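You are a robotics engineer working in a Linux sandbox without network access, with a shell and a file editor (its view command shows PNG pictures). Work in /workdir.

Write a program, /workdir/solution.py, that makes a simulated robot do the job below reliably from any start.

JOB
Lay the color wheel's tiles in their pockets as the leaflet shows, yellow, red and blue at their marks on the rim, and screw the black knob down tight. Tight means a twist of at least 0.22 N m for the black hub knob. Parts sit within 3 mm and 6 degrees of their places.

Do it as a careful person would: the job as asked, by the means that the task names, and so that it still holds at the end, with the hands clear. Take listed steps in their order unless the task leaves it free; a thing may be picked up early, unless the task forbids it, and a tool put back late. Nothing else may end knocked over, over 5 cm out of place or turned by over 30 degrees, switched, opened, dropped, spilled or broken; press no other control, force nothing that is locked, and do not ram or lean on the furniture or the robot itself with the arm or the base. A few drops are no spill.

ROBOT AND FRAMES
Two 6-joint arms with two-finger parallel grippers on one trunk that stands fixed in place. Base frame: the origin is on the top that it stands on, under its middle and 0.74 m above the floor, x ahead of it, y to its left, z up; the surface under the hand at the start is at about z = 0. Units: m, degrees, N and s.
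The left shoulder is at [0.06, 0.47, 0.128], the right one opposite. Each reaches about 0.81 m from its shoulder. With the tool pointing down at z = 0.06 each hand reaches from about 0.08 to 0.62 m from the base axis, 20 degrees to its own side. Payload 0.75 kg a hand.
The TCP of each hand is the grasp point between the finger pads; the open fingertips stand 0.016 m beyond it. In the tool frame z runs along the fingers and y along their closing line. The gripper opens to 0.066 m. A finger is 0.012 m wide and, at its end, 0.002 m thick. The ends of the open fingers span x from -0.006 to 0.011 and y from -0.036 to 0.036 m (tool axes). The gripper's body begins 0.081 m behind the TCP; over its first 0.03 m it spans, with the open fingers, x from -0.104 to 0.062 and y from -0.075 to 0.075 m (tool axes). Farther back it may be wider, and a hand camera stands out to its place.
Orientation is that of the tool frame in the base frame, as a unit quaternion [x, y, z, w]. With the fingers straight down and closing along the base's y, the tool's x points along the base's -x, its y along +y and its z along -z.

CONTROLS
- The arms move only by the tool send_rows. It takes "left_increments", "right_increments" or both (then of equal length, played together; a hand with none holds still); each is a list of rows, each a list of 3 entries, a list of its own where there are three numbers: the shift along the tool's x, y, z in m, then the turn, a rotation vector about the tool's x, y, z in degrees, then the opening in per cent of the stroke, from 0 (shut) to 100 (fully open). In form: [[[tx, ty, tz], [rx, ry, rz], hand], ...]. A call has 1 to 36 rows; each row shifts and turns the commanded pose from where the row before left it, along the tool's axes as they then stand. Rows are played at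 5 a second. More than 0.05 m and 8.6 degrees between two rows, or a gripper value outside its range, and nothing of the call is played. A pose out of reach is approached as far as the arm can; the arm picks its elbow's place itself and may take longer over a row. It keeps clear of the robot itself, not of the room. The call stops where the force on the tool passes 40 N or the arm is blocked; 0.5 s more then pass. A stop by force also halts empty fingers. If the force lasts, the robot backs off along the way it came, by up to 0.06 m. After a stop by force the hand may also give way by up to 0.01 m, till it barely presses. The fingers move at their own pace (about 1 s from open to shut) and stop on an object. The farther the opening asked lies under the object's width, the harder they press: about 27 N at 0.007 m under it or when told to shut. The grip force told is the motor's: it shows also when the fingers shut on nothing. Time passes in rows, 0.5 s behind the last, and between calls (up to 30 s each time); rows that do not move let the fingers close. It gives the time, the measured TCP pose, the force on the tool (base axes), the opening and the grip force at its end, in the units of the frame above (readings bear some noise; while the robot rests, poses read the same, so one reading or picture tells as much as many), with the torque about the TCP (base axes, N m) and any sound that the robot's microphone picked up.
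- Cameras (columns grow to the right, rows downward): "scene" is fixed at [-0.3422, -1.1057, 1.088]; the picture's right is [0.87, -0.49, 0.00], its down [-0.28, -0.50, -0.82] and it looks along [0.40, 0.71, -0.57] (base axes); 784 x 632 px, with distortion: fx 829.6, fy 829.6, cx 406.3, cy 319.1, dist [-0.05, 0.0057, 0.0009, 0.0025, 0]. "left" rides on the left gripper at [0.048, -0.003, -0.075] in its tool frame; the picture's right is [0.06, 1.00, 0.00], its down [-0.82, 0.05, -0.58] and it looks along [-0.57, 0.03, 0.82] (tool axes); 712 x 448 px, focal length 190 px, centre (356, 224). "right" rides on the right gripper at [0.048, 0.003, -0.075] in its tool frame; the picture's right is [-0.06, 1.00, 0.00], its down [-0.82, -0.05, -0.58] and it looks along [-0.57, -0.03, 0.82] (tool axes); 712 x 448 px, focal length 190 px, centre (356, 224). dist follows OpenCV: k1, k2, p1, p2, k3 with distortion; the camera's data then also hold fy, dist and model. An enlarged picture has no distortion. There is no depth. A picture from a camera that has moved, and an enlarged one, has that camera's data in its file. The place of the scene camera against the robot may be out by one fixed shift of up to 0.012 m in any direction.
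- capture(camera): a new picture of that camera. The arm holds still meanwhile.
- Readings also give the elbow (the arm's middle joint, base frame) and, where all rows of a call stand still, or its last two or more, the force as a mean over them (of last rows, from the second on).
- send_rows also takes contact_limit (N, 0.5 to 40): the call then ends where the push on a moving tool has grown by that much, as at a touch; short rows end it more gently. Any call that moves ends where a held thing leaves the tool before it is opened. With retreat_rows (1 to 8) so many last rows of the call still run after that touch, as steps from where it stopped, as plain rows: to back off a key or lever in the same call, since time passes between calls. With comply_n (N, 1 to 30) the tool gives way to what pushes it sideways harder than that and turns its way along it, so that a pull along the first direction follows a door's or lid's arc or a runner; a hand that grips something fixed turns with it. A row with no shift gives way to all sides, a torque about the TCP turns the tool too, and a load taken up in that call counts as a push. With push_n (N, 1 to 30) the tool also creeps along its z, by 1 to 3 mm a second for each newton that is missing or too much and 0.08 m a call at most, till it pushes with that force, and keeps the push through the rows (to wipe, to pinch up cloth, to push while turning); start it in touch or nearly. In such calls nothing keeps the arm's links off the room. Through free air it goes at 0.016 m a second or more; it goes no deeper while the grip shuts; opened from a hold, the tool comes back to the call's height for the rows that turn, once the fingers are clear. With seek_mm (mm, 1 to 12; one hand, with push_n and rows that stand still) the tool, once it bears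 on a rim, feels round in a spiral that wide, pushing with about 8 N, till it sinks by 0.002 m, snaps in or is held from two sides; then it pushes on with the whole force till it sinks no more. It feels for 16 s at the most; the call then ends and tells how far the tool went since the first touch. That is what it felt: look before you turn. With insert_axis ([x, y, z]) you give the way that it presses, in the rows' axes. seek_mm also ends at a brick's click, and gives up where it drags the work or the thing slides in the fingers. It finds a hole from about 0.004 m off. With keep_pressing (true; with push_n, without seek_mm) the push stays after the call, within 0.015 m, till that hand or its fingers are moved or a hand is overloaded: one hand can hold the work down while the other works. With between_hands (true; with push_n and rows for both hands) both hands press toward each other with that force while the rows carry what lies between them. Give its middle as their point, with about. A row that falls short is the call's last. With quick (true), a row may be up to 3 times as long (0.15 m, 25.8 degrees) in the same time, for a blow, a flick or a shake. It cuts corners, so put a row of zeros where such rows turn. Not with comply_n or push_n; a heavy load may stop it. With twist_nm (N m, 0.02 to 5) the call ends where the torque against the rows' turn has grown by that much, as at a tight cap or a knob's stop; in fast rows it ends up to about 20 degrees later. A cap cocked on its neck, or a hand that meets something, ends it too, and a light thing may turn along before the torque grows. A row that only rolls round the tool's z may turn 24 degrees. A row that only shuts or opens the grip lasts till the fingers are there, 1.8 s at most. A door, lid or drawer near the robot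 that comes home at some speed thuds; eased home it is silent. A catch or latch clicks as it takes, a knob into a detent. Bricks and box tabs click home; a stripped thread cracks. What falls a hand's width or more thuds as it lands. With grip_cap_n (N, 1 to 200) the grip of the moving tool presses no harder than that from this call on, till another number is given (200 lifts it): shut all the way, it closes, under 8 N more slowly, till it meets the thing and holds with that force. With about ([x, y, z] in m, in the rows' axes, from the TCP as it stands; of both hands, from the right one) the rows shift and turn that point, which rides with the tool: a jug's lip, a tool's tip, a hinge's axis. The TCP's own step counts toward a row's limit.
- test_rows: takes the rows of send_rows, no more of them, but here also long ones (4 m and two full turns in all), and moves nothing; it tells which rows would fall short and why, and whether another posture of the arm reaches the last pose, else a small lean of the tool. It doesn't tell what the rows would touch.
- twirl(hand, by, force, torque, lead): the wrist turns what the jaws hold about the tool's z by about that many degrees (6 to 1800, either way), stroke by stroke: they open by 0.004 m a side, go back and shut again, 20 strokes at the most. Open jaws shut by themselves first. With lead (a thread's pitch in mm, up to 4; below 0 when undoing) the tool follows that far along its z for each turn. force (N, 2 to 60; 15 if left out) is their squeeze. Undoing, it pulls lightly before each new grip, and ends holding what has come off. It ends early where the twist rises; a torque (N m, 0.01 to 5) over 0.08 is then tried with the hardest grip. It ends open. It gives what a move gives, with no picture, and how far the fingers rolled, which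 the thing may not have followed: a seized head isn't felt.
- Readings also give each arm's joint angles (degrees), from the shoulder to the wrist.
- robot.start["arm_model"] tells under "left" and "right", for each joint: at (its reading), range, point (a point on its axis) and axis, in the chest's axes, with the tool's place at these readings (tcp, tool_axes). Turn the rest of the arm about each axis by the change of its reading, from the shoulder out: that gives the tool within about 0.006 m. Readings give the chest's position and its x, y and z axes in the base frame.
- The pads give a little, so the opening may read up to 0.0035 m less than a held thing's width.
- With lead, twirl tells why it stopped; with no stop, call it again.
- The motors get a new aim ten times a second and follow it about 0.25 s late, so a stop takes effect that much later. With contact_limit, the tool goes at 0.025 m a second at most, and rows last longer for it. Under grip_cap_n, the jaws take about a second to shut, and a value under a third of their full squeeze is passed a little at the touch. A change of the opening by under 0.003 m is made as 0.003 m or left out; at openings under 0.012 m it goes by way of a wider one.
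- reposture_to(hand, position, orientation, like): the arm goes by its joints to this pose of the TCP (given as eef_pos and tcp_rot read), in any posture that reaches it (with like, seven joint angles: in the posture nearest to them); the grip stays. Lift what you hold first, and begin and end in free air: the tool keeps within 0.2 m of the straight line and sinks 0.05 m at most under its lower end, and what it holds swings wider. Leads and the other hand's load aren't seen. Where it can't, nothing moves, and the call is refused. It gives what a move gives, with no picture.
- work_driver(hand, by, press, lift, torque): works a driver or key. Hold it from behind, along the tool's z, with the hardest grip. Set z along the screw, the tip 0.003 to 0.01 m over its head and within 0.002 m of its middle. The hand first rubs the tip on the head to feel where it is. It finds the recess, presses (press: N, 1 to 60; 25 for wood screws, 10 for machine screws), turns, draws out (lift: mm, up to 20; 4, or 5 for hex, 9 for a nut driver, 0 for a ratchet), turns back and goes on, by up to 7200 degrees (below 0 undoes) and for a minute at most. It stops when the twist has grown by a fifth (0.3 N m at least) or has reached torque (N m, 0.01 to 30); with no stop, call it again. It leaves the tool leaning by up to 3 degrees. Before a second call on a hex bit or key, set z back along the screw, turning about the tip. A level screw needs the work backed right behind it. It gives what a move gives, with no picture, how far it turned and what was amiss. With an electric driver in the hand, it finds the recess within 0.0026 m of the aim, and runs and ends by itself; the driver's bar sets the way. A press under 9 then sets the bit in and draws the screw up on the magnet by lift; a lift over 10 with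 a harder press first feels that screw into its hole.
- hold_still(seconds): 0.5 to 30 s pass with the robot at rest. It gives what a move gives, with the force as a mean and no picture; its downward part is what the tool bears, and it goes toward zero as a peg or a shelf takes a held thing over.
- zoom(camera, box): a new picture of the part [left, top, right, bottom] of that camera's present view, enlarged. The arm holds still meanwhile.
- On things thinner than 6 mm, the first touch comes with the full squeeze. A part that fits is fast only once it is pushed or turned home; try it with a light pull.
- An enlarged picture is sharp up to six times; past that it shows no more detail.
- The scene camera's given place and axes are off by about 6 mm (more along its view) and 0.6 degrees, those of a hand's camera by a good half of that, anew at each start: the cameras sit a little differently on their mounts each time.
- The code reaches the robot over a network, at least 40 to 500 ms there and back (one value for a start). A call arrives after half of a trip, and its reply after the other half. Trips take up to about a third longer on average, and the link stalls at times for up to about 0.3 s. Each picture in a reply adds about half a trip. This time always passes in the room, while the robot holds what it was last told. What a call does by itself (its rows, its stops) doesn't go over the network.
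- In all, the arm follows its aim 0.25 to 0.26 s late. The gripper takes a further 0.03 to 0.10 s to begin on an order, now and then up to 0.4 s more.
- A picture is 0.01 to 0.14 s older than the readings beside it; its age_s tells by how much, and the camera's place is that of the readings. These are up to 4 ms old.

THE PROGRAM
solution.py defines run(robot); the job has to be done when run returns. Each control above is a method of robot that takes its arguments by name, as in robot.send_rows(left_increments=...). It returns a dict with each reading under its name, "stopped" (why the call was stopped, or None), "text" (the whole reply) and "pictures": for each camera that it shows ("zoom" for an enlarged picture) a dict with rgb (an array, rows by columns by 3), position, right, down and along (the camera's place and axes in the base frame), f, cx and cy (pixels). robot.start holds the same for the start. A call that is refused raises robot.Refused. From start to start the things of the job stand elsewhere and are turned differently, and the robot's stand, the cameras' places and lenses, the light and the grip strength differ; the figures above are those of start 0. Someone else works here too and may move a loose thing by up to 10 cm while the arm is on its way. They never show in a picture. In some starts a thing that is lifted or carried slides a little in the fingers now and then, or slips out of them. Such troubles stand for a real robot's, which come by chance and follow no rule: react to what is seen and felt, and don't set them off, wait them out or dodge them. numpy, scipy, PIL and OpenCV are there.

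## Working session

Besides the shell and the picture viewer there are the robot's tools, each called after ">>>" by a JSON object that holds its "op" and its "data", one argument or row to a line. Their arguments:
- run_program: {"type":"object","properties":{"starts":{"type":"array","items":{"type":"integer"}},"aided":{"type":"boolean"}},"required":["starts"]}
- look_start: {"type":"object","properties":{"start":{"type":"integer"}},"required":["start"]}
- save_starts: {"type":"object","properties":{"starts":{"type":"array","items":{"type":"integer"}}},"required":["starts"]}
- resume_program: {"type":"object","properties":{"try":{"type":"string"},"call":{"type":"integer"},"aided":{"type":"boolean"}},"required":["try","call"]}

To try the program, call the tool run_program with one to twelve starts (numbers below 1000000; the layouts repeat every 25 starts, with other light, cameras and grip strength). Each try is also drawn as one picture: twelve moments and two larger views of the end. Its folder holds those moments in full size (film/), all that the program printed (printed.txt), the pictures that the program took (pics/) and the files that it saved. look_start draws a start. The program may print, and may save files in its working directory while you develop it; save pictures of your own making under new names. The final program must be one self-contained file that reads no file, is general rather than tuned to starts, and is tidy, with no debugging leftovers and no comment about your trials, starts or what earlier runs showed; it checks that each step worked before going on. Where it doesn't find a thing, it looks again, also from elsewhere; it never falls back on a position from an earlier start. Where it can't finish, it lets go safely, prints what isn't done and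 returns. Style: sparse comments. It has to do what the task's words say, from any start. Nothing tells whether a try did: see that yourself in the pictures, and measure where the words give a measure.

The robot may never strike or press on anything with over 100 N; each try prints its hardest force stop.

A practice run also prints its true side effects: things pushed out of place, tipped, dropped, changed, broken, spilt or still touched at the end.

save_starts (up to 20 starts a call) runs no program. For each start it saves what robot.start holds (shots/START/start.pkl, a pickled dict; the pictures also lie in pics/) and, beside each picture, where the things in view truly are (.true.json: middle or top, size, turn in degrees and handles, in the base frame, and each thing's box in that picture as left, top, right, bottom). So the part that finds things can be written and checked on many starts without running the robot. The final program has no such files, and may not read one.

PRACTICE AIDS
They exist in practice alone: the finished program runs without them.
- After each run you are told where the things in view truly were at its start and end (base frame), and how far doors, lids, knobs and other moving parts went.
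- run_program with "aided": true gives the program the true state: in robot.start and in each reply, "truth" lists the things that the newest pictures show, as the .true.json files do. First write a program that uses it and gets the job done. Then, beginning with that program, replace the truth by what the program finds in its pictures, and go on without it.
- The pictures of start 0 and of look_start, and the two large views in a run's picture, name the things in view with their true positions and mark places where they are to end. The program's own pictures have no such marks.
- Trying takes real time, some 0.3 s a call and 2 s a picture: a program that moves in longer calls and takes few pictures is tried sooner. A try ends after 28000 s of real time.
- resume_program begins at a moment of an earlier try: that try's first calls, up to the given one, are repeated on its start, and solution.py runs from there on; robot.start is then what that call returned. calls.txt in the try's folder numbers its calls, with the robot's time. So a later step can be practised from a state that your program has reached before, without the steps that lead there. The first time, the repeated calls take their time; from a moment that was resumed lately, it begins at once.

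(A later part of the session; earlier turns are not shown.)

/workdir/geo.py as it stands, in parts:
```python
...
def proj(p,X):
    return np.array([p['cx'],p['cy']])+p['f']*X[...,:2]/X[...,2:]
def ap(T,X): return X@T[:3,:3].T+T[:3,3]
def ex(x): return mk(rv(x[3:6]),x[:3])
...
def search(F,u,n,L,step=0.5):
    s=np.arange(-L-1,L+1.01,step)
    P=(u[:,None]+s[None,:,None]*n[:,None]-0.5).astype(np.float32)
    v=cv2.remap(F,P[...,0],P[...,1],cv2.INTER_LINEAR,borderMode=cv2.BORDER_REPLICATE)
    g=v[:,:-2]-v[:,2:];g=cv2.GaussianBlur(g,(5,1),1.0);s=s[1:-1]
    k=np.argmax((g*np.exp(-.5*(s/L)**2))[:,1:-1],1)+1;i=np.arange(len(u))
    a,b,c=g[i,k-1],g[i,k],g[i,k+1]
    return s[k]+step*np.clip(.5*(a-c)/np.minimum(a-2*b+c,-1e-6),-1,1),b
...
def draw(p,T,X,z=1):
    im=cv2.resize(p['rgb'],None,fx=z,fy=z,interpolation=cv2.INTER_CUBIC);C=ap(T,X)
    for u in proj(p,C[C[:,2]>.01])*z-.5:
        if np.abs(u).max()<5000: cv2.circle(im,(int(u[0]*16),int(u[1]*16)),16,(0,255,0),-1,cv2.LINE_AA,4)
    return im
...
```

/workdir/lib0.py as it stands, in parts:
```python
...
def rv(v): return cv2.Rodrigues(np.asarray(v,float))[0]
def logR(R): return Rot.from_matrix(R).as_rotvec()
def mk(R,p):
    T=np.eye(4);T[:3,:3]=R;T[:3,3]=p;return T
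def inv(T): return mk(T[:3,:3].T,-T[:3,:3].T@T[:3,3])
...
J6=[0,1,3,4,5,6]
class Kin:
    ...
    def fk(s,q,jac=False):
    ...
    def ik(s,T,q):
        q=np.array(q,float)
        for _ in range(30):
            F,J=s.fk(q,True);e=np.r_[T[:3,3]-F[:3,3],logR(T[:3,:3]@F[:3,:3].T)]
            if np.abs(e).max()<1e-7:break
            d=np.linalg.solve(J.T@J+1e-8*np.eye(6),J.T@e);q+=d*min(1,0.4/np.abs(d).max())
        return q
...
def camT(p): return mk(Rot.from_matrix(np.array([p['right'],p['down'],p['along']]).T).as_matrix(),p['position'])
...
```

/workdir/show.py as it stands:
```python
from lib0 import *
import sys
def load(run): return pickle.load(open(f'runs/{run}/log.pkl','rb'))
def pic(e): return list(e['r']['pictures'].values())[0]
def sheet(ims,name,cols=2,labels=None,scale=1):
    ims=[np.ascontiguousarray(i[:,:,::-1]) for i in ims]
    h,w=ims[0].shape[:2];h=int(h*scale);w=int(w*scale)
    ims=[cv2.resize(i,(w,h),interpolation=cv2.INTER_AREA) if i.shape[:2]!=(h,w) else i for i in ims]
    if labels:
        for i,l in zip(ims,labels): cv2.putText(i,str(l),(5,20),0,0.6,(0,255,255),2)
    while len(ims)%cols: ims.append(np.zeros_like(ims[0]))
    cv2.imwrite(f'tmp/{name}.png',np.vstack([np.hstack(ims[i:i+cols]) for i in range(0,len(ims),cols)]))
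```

View /workdir/tmp/a.png

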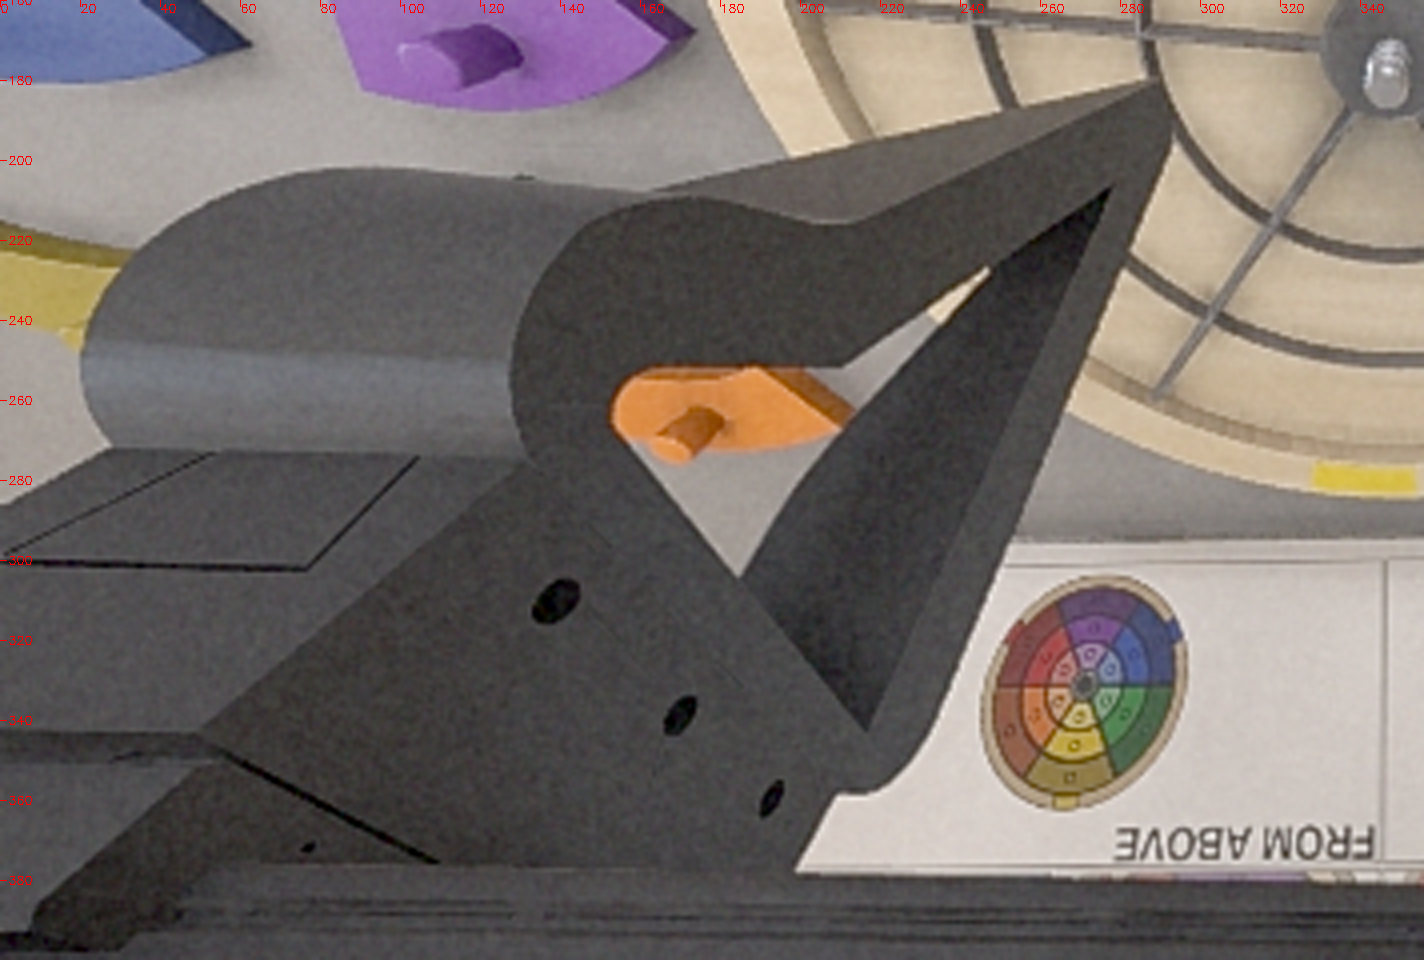

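View /workdir/tmp/b.png

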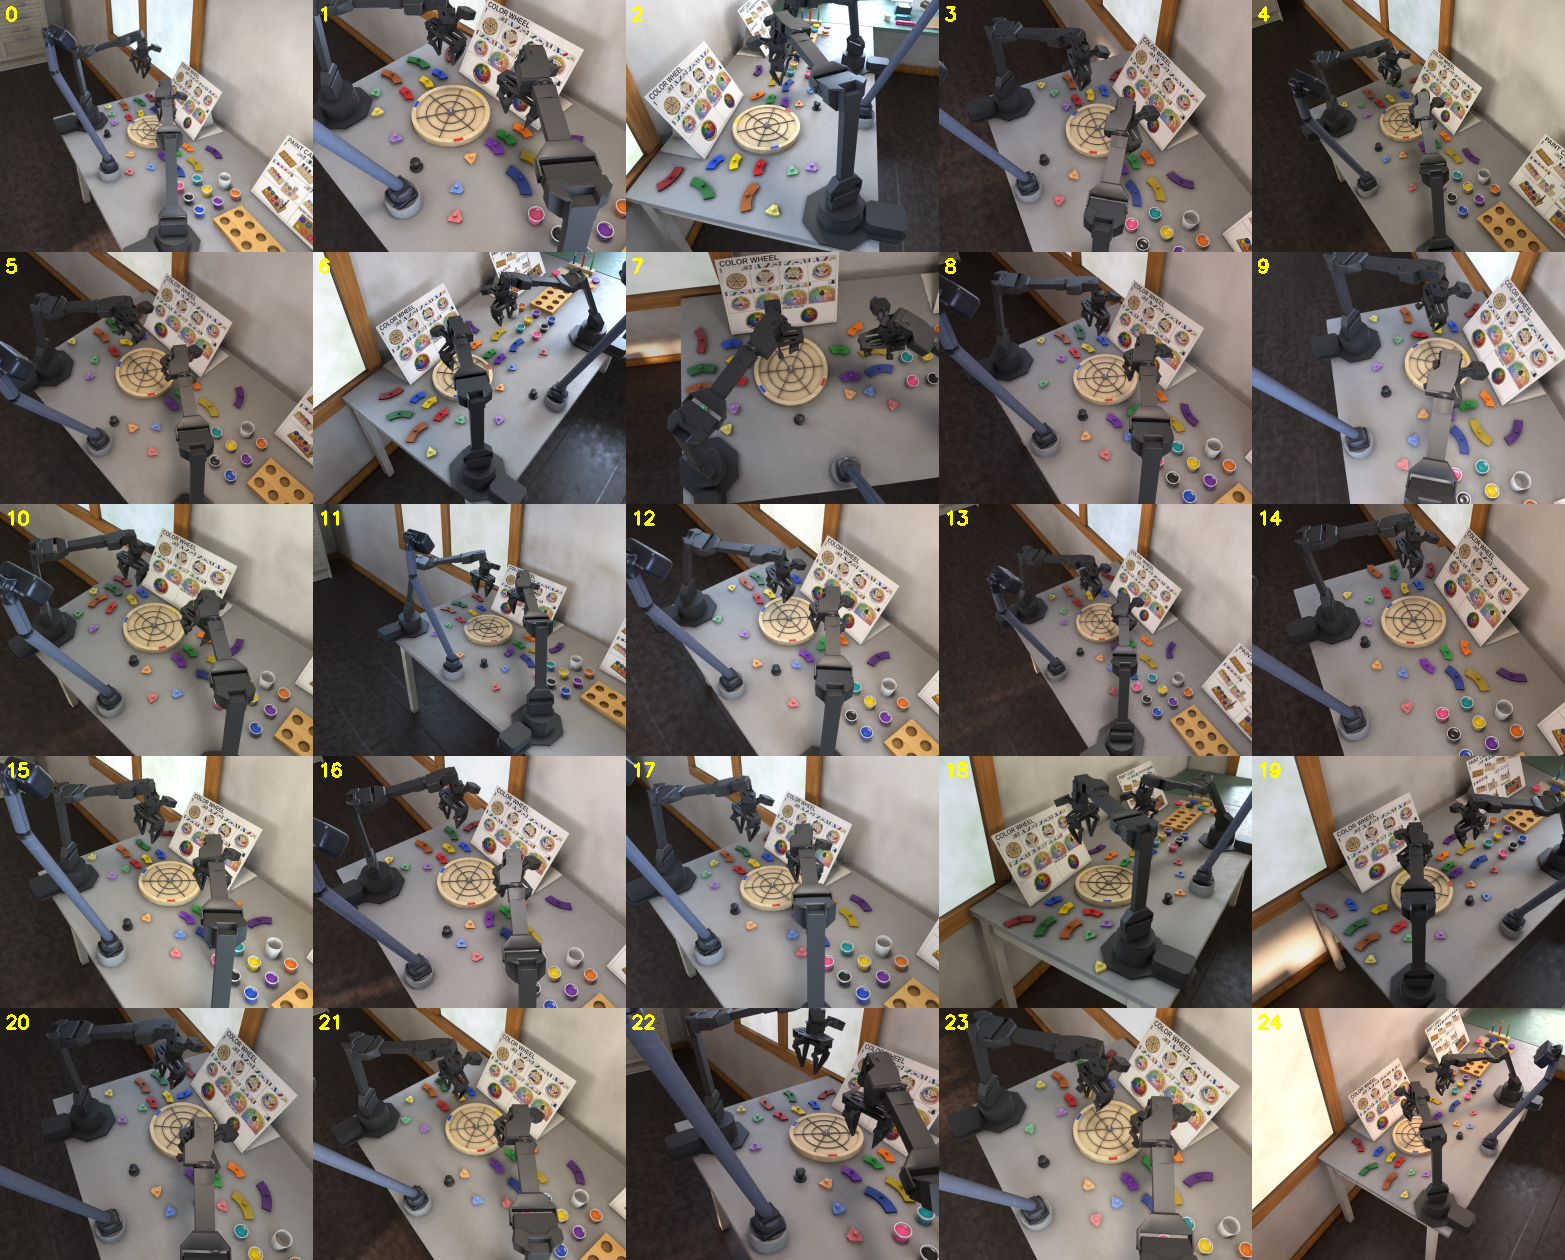

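```bash
cd /workdir; cat > ana11.py <<'E'
from geo import *
D=pickle.load(open('tmp/D.pkl','rb'))
# board-derived mounts
combos=[]
for s in D:
  st,log=load(f'009_start{s}')
  for h in('left','right'):
    S=[d for d in D[s] if d['tag']=='view' and d['h']==h and d['q']>.65 and d['n']>150];K=S[0]['kin']
    Mr=[inv(d['Tt'])@d['Cr'] for d in D[s] if d['h']==h]
    M0=mk(Rot.from_matrix([m[:3,:3] for m in Mr]).mean().as_matrix(),np.mean([m[:3,3] for m in Mr],0))
    Q=[K.ik(d['Cr']@inv(M0),np.radians(d['r'][h+'_joint angles'])[J6]) for d in S]
    def res(x):
        o=[]
        for d,q in zip(S,Q):
            T=K.fk(q+x[:6]);T[:3,3]+=x[12:15];T=T@ex(x[6:12]);E=d['C']@inv(M0)
            o.append(np.r_[(E-T)[:3,3]*1000,np.degrees(logR(E[:3,:3]@T[:3,:3].T))*3])
        return np.array(o)
    pr=np.r_[[1/.05]*6,[1/.003]*3,[1/.006]*3,[1/.01]*3]*.3
    x=least_squares(lambda x:np.r_[res(x).ravel(),x*pr],np.zeros(15),loss='soft_l1').x
    ps=[(pic(e),log[i-1]['r'][h+'_width']) for i,e in enumerate(log) if e['tag'] in('view','fing') and h in e['r']['pictures']][:7]
    combos.append(dict(s=s,h=h,M0=M0,x=x[6:12],ps=ps))
    print(s,h,Rot.from_matrix(M0[:3,:3]).as_quat().round(5),[round(w,4) for p,w in ps])
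pickle.dump(combos,open('tmp/combos.pkl','wb'))
c=combos[0];M=ex(c['x'])@c['M0']
def back(u,v,w,y=None,z=None):
    d=M[:3,:3]@[(u-356)/190.2,(v-224)/190.2,1];o=M[:3,3]
    t=((-w/2-y)-o[1])/d[1] if y is not None else (z-o[2])/d[2]
    P=o+t*d;return np.array([P[0],-P[1]-w/2,P[2]])
w=c['ps'][1][1]
for u,v in((291.5,181),(293,197),(236,336)):print(back(u,v,w,y=0))
for z in(.016,0,-.02,-.03,-.04):print(z,back(163,207,w,z=z),back(286,180.5,w,z=z),back(90,202,w,z=z))
E
python ana11.py
```

```text
3 left [-0.22   -0.2067  0.6538  0.6939] [0.0659, 0.0659, 0.0401, 0.0199, 0.0659, 0.0659, 0.0659]
3 right [-0.2071 -0.2198  0.6939  0.6537] [0.0659, 0.0659, 0.0659, 0.0659, 0.0659, 0.0659, 0.0659]
6 left [-0.2196 -0.2065  0.6535  0.6943] [0.066, 0.066, 0.04, 0.02, 0.066, 0.066, 0.066]
6 right [-0.207  -0.2193  0.6939  0.6539] [0.066, 0.066, 0.066, 0.066, 0.066, 0.066, 0.066]
10 left [-0.2201 -0.2071  0.6533  0.6942] [0.066, 0.066, 0.04, 0.02, 0.066, 0.066, 0.066]
10 right [-0.2069 -0.2199  0.6936  0.654 ] [0.066, 0.066, 0.066, 0.066, 0.066, 0.066, 0.066]
13 left [-0.2198 -0.2061  0.6536  0.6943] [0.066, 0.066, 0.0401, 0.0201, 0.0653, 0.0653, 0.0653]
13 right [-0.2076 -0.2197  0.6936  0.6539] [0.066, 0.066, 0.066, 0.066, 0.066, 0.066, 0.066]
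[0.0082 0.     0.0223]
[-0.0007  0.      0.021 ]
[-0.0117  0.     -0.0479]
0.016 [-0.0083  0.0704  0.016 ] [0.011  0.0007 0.016 ] [-0.0074  0.1079  0.016 ]
0 [0.0019 0.0524 0.    ] [ 0.0179 -0.0051  0.    ] [0.0027 0.0834 0.    ]
-0.02 [ 0.0148  0.03   -0.02  ] [ 0.0265 -0.0123 -0.02  ] [ 0.0154  0.0527 -0.02  ]
-0.03 [ 0.0212  0.0187 -0.03  ] [ 0.0308 -0.0158 -0.03  ] [ 0.0217  0.0374 -0.03  ]
-0.04 [ 0.0276  0.0075 -0.04  ] [ 0.0351 -0.0194 -0.04  ] [ 0.028  0.022 -0.04 ]
```

```bash
cd /workdir; cat > ana12.py <<'E'
from geo import *
combos=pickle.load(open('tmp/combos.pkl','rb'))
st,log=load('008_start7')
ps=[(pic(log[i]),log[i-1]['r']['left_width']) for i in (4,7,10,13)]
combos.append(dict(s=7,h='left',M0=combos[0]['M0'],x=None,ps=ps))
def MN(h):
    s=1 if h=='left' else -1
    q=[-.2199,-.2068,.6536,.6941] if s>0 else [-.2068,-.2199,.6941,.6536]
    return mk(Rot.from_quat(q).as_matrix(),[.048,-.003*s,-.075])
V=np.array([[.0215,.0187,-.03],[.011,.001,.016],[.0105,.0,.016],[.0,0,.016],[0,0,.016],[-.007,0,-.048],[.0217,.0374,-.03],[.0215,.022,-.03]])
def pts(V,w):
    X=[];T=[];S=[]
    for sg in(-1,1):
        for k,(n,a,b) in enumerate(((14,.15,.95),(4,.2,.8),(16,.03,.85),(6,.1,.9))):
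            A,B=V[2*k],V[2*k+1];t=np.linspace(a,b,n)[:,None];P=A+t*(B-A)
            X.append((P+[0,w/2,0])*[1,sg,1]);T.append(np.tile((B-A)*[1,sg,1],(n,1)));S+=[sg]*n
    return np.vstack(X),np.vstack(T),np.array(S)
for c in combos:
    c['m']=np.zeros(6) if c['x'] is None else np.r_[((ex(c['x'])@c['M0'])-MN(c['h']))[:3,3],logR((ex(c['x'])@c['M0'])[:3,:3]@MN(c['h'])[:3,:3].T)]
    c['m0']=c['m'].copy();c['F']=[-np.log(p['rgb'].astype(np.float32).max(2)+40) for p,w in c['ps']]
def MM(h,m): N=MN(h);return mk(rv(m[3:])@N[:3,:3],N[:3,3]+m[:3])
for L in(14,10,8,6,4,3,2,2,2):
    obs=[]
    for ci,c in enumerate(combos):
        Ti=inv(MM(c['h'],c['m']))
        for (p,w),F in zip(c['ps'],c['F']):
            X,T,S=pts(V,w);u=proj(p,ap(Ti,X));t=proj(p,ap(Ti,X+1e-3*T))-u;t/=np.linalg.norm(t,axis=1)[:,None];n=np.c_[t[:,1],-t[:,0]]*-S[:,None]
            off,g=search(F,u,n,L);ok=g>.06;obs.append((ci,p,w,u+off[:,None]*n,n,ok))
    V0=V.copy()
    def un(x):
        W=V0+x[:24].reshape(8,3);W[2:4,2]=.016;return W
    def res(x):
        W=un(x);o=[x[:24]*300]
        for ci,p,w,tg,n,ok in obs:
            X,_,_=pts(W,w);o.append(((proj(p,ap(inv(MM(combos[ci]['h'],x[24+6*ci:30+6*ci])),X))-tg)*n).sum(1)[ok]*.5)
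        for ci,c in enumerate(combos):
            m=x[24+6*ci:30+6*ci];o.append(m/([.003]*3+[.006]*3)*.3)
            if c['x'] is not None: 
                for _ in range(5): o.append((m-c['m0'])[[0,1,3,4]]/[.0003,.0003,.001,.001]*.2)
        return np.concatenate(o)
    r=least_squares(res,np.r_[np.zeros(24),np.concatenate([c['m'] for c in combos])],loss='soft_l1',f_scale=max(.3,L/8),x_scale=1e-3,max_nfev=6)
    V=un(r.x)
    for ci,c in enumerate(combos):c['m']=r.x[24+6*ci:30+6*ci]
    print(L,np.median(np.abs(r.fun))*2)
print(V*1000)
for c in combos:print(c['s'],c['h'],(c['m'][:3]*1000).round(1),np.degrees(c['m'][3:]).round(2),'|',(c['m0'][:3]*1000).round(1),np.degrees(c['m0'][3:]).round(2))
pickle.dump((V,[(c['s'],c['h'],c['m']) for c in combos]),open('tmp/fing.pkl','wb'))
o=[]
for c,i in((combos[0],1),(combos[0],3),(combos[5],1),(combos[8],3)):
    p,w=c['ps'][i];o.append(draw(p,inv(MM(c['h'],c['m'])),pts(V,w)[0],2)[300:720,100:1300])
sheet(o[1:],'a',1)
E
time python ana12.py
```

```text
14 0.6898282457893856
10 0.2905547465288043
8 0.2774739306119154
6 0.23480599618050985
4 0.1898883448880333
3 0.15703397948954056
2 0.14151275018507237
2 0.13387106962117015
2 0.1304650828840212
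[[ 19.7617  27.3397 -41.2599]
 [ 10.2342   6.8161   5.8591]
 [ 11.6144   0.0172  16.    ]
 [  1.1992  -0.0565  16.    ]
 [ -1.4021  -0.0468  16.0357]
 [-24.0783   6.293  -46.4789]
 [ 26.3306  41.73   -46.9087]
 [ 26.5774  24.0849 -45.0625]]
3 left [ 2.3  2.8 -7.9] [-0.22  0.07  0.15] | [ 2.2  2.1 -0.3] [-0.18  0.08  0.07]
3 right [-0.6  2.2 -4.8] [0.21 0.14 0.06] | [-0.4  3.1  0.4] [ 0.16  0.18 -0.01]
6 left [ 1.9  2.2 -8.6] [-0.06  0.51 -0.23] | [ 1.7  2.4 -0.6] [-0.05  0.56 -0.05]
6 right [-3.1  2.6  4.4] [ 0.17 -0.21  0.39] | [-3.   2.   0.9] [ 0.16 -0.2  -0.06]
10 left [ 1.2 -0.7 -1.9] [ 0.   -0.1   0.04] | [ 1.4 -0.6  0.7] [ 0.02 -0.13 -0.04]
10 right [-4.5 -0.7  5.9] [-0.26  0.1  -0.04] | [-5.1 -1.2  1.3] [-0.29  0.07 -0.07]
13 left [-5.1 -3.   3.1] [-0.3   0.02  0.06] | [-5.3 -3.   1.1] [-0.29 -0.1  -0.06]
13 right [ 4.5 -1.1  0.8] [ 0.32 -0.22 -0.15] | [ 5.  -1.1  1. ] [ 0.28 -0.18 -0.13]
7 left [-2.6 -3.   5.9] [-0.24  0.23 -0.06] | [0. 0. 0.] [0. 0. 0.]
real	0m39.377s
user	0m43.901s
sys	0m0.220s
```

View /workdir/tmp/a.png

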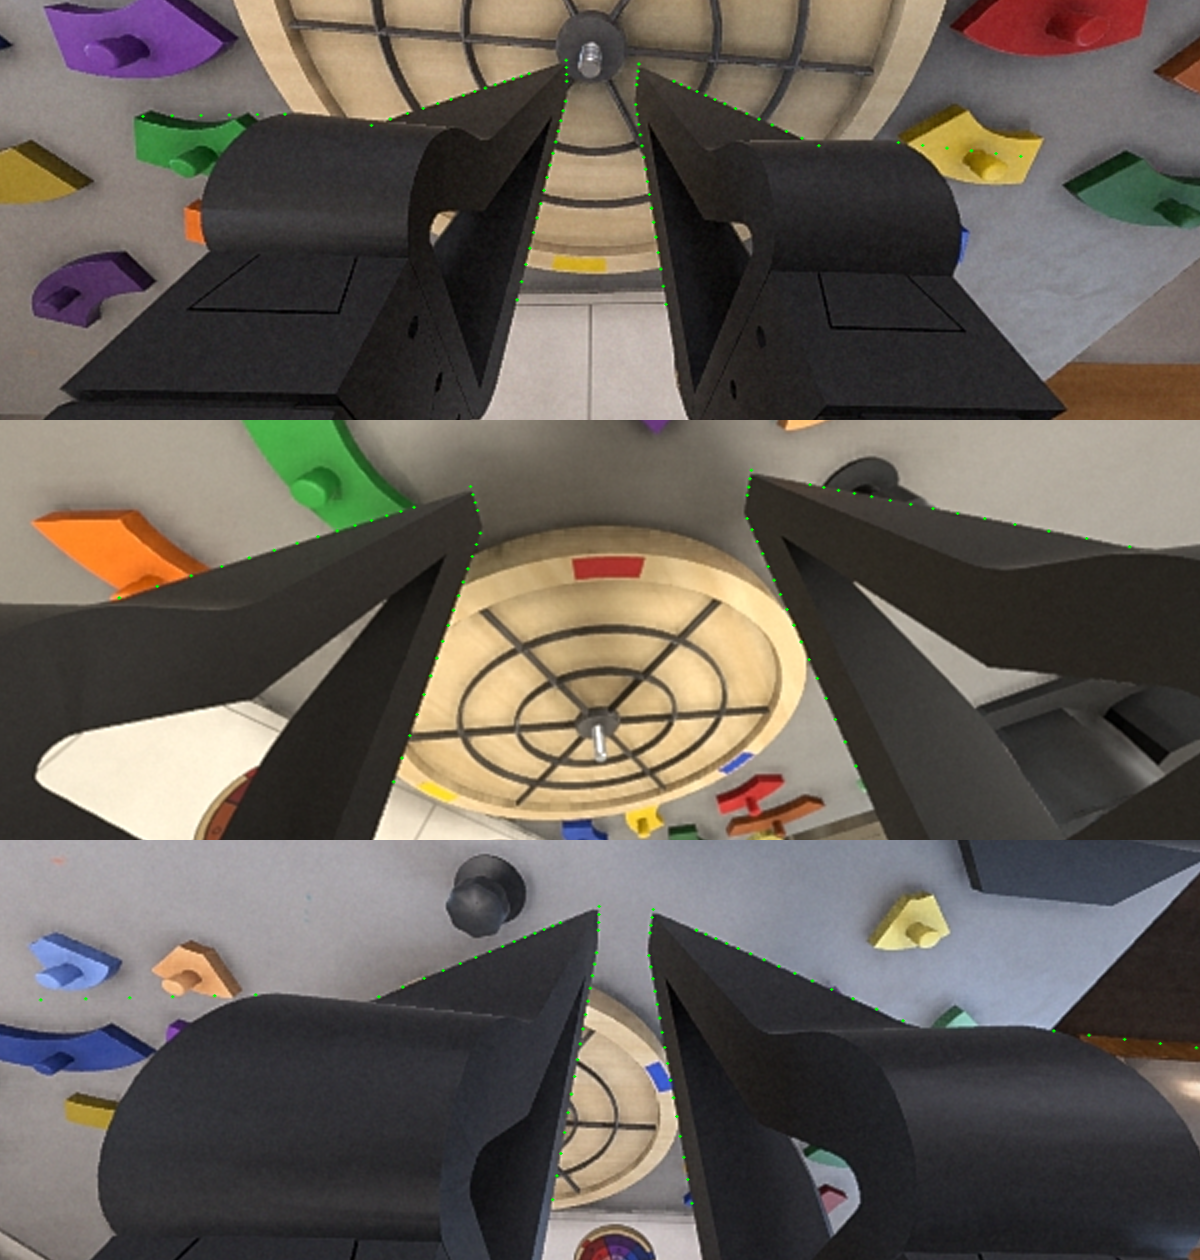

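```bash
cd /workdir; cat > ana13.py <<'E'
from geo import *
import json
def sproj(p,X):
    C=ap(inv(camT(p)),X);K=np.array([[p['f'],0,p['cx']],[0,p.get('fy',p['f']),p['cy']],[0,0,1]])
    return cv2.projectPoints(C.reshape(-1,3),np.zeros(3),np.zeros(3),K,np.array(p.get('dist',[0]*5),float))[0].reshape(X.shape[:-1]+(2,))
o=[]
for s in range(25):
    st=pickle.load(open(f'shots/{s}/start.pkl','rb'));p=st['pictures']['scene']
    tr=json.load(open(f'shots/{s}/pics/000_scene.true.json'))
    if isinstance(tr,dict): tr=[v for v in tr.values() if isinstance(v,list)][0]
    b=[t for t in tr if 'board' in t['name']]
    c=np.array(b[0]['centre'] if b else [.35,.2,0])
    x,y=np.meshgrid(np.arange(.35,-.15,-.002),np.arange(.31,-.31,-.002),indexing='ij')
    u=sproj(p,np.stack([x+c[0],y+c[1],0*x],-1)).astype(np.float32)
    im=cv2.remap(p['rgb'],u[...,0],u[...,1],cv2.INTER_LINEAR)
    for xx in(.15,.2):cv2.line(im,(0,int((.35-xx)/.002)),(310,int((.35-xx)/.002)),(255,0,0))
    for yy in(-.2,0,.2):cv2.line(im,(int((.31-yy)/.002),0),(int((.31-yy)/.002),250),(255,0,0))
    o.append(im);print(s,c[:2],end='; ')
sheet(o,'a',5,labels=range(25))
E
python ana13.py
```

```text
0 [0.33  0.195]; 1 [0.319 0.159]; 2 [0.38  0.145]; 3 [0.356 0.148]; 4 [0.374 0.256]; 5 [0.367 0.138]; 6 [0.403 0.143]; 7 [0.38  0.145]; 8 [0.362 0.137]; 9 [0.37  0.255]; 10 [0.38  0.145]; 11 [0.373 0.145]; 12 [0.381 0.144]; 13 [0.36  0.156]; 14 [0.371 0.338]; 15 [0.392 0.193]; 16 [0.382 0.252]; 17 [0.38  0.145]; 18 [0.33  0.195]; 19 [0.383 0.151]; 20 [0.397 0.256]; 21 [0.389 0.135]; 22 [0.391 0.243]; 23 [0.376 0.139]; 24 [0.38  0.145]; 
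```

View /workdir/tmp/a.png

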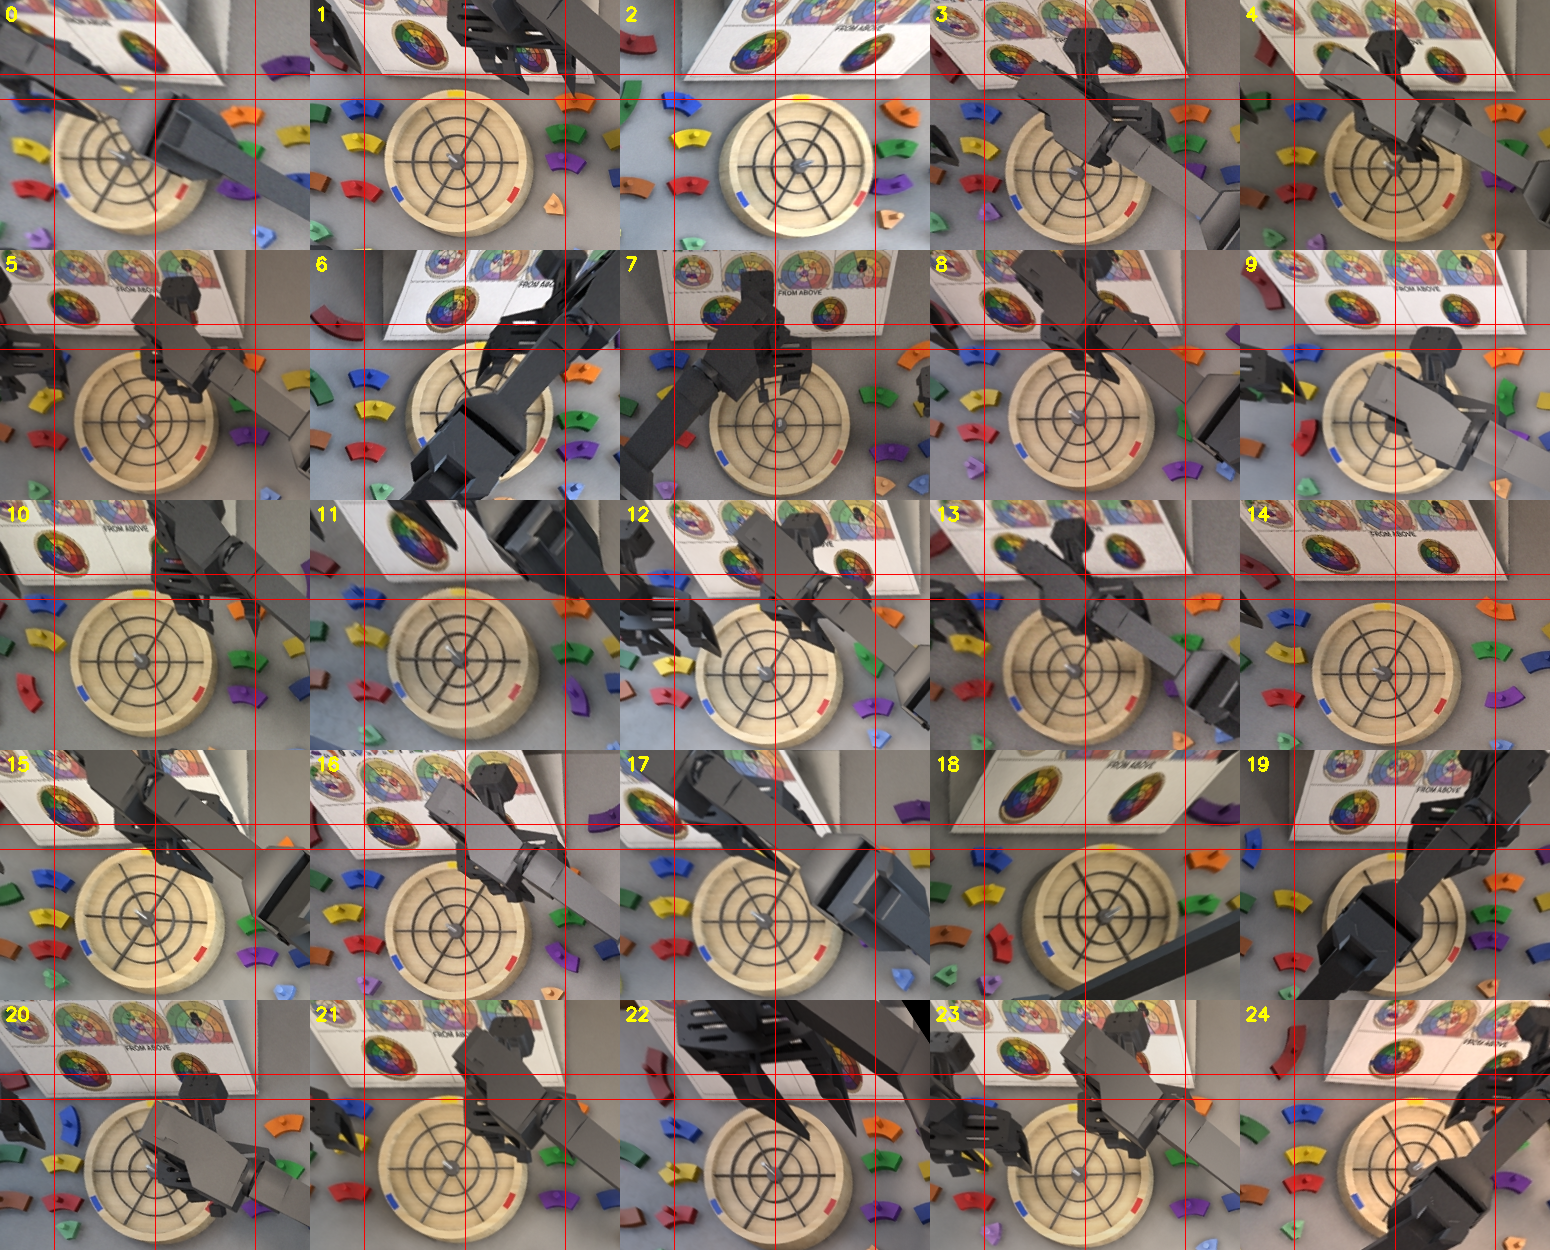

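```bash
cd /workdir; cat > ana14.py <<'E'
from geo import *
import collections
D=pickle.load(open('tmp/D.pkl','rb'))
col=collections.defaultdict(list)
for s in D:
    st,log=load(f'009_start{s}');es=[e for e in log if e['tag'] in('view','sweepc')]
    for e,d in zip(es,D[s]):
        if e['tag']!='view' or d['q']<.65:continue
        p=pic(e);im=cv2.blur(p['rgb'].astype(np.float32),(3,3));Ti=inv(d['C'])
        top=im[:170].reshape(-1,3);l=np.log(top+8);ch=np.c_[l[:,0]-l[:,1],l[:,2]-l[:,1]];m=np.linalg.norm(ch,axis=1)<.2
        wb=np.median(top[m],0)
        def add(nm,P):
            C=ap(Ti,np.array(P));u=proj(p,C)
            if C[2]>0 and 5<u[0]<707 and 5<u[1]<172 and np.linalg.norm(C)<.4: col[nm].append(np.r_[im[int(u[1]),int(u[0])],wb])
        for t in e['r']['truth']:
            c=np.array(t['centre']);a=np.radians(t['yaw'])
            if 'tile' in t['name']:
                k=.03 if 'dark' in t['name'] else .02 if 'bright' in t['name'] else .011
                for sg in(1,-1): add(t['name'],[c[0]+sg*k*np.cos(a)-.003*np.sin(a),c[1]+sg*k*np.sin(a)+.003*np.cos(a),.008])
            elif 'board' in t['name']:
                for k in range(6):
                    b=a+k*np.pi/3+np.pi/2;add('z floor',[c[0]+.1*np.cos(b),c[1]+.1*np.sin(b),.02]);add('z rim',[c[0]+.129*np.cos(b+.5),c[1]+.129*np.sin(b+.5),.026])
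                    if k%2==0:add('z mark%d'%k,[c[0]+.129*np.cos(b),c[1]+.129*np.sin(b),.026])
                    add('z table',[c[0]+.16*np.cos(b+.5),c[1]+.16*np.sin(b+.5),0])
for k in sorted(col):
    v=np.array(col[k]);c=v[:,:3]/v[:,3:]*v[:,3:].mean(1,keepdims=True);n=c/(c.sum(1,keepdims=True)+20)*3
    a=n[:,0]-(n[:,1]+n[:,2])/2;b=(n[:,1]-n[:,2])*.866;h0=np.arctan2(np.median(b),np.median(a));h=np.degrees((np.arctan2(b,a)-h0+np.pi)%(2*np.pi)-np.pi+h0)
    P=lambda x:np.percentile(x,[8,50,92])
    print('%-20s %3d'%(k,len(v)),np.median(c,0).round(),'hue',P(h).round(),'chroma',P(np.hypot(a,b)).round(2),'rel',P(c.mean(1)/v[:,3:].mean(1)).round(2))
E
python ana14.py; python -c "
from show import *
o=[]
for s in (0,4,14,18):
    st=pickle.load(open(f'shots/{s}/start.pkl','rb'));o.append(st['pictures']['left']['rgb'])
sheet(o,'a',2)"
```

```text
bright blue tile      10 [ 58.  81. 170.] hue [-134. -132. -131.] chroma [0.86 0.97 1.06] rel [0.75 0.82 0.94]
bright green tile     34 [ 60. 151.  70.] hue [124. 125. 127.] chroma [0.71 0.84 0.91] rel [0.53 0.68 0.77]
bright orange tile    16 [214. 114.  40.] hue [23. 25. 26.] chroma [1.05 1.18 1.24] rel [0.87 0.92 0.95]
bright purple tile    55 [119.  67. 162.] hue [-92. -88. -84.] chroma [0.54 0.67 0.73] rel [0.57 0.86 0.99]
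bright red tile       34 [155.  43.  42.] hue [-2.  0.  1.] chroma [0.95 1.3  1.51] rel [0.54 0.63 0.76]
bright yellow tile    22 [198. 172.  47.] hue [50. 51. 52.] chroma [0.75 0.96 1.14] rel [0.87 1.09 1.24]
dark orange tile      23 [143.  84.  46.] hue [15. 21. 24.] chroma [0.58 0.89 1.01] rel [0.63 0.71 0.83]
dark red tile         10 [132.  69.  74.] hue [-11.  -4.   0.] chroma [0.45 0.61 0.81] rel [0.63 0.67 0.8 ]
dark yellow tile      22 [160. 141.  51.] hue [50. 51. 51.] chroma [0.67 0.88 0.92] rel [0.77 0.84 0.91]
light blue tile       50 [114. 141. 199.] hue [-139. -137. -136.] chroma [0.41 0.5  0.56] rel [0.82 1.07 1.2 ]
light green tile      18 [ 92. 140. 104.] hue [126. 134. 141.] chroma [0.34 0.39 0.42] rel [0.73 0.91 0.98]
light orange tile     40 [211. 157. 107.] hue [26. 29. 30.] chroma [0.5  0.56 0.64] rel [0.74 1.12 1.26]
light purple tile     24 [136. 104. 163.] hue [-93. -89. -85.] chroma [0.3  0.38 0.4 ] rel [0.9  1.03 1.15]
light red tile        14 [190. 114. 117.] hue [-2. -1.  2.] chroma [0.47 0.55 0.63] rel [0.7  0.95 1.15]
light yellow tile      9 [180. 171.  88.] hue [53. 54. 56.] chroma [0.52 0.58 0.6 ] rel [1.12 1.23 1.37]
z floor               96 [202. 183. 149.] hue [38. 40. 43.] chroma [0.2  0.24 0.29] rel [1.1  1.34 1.49]
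z mark0                3 [182. 158.  36.] hue [50. 51. 51.] chroma [1.01 1.02 1.12] rel [0.84 0.87 0.88]
z mark2               21 [ 48.  83. 184.] hue [-134. -133. -132.] chroma [0.95 1.12 1.19] rel [0.73 0.82 0.94]
z mark4               24 [195.  73.  75.] hue [-1.  0.  1.] chroma [0.86 1.   1.15] rel [0.69 0.86 0.97]
z rim                 81 [208. 191. 155.] hue [38. 41. 45.] chroma [0.17 0.24 0.28] rel [1.19 1.4  1.56]
z table               90 [123. 122. 119.] hue [-79.  36. 109.] chroma [0.01 0.03 0.2 ] rel [0.67 0.93 1.27]
```

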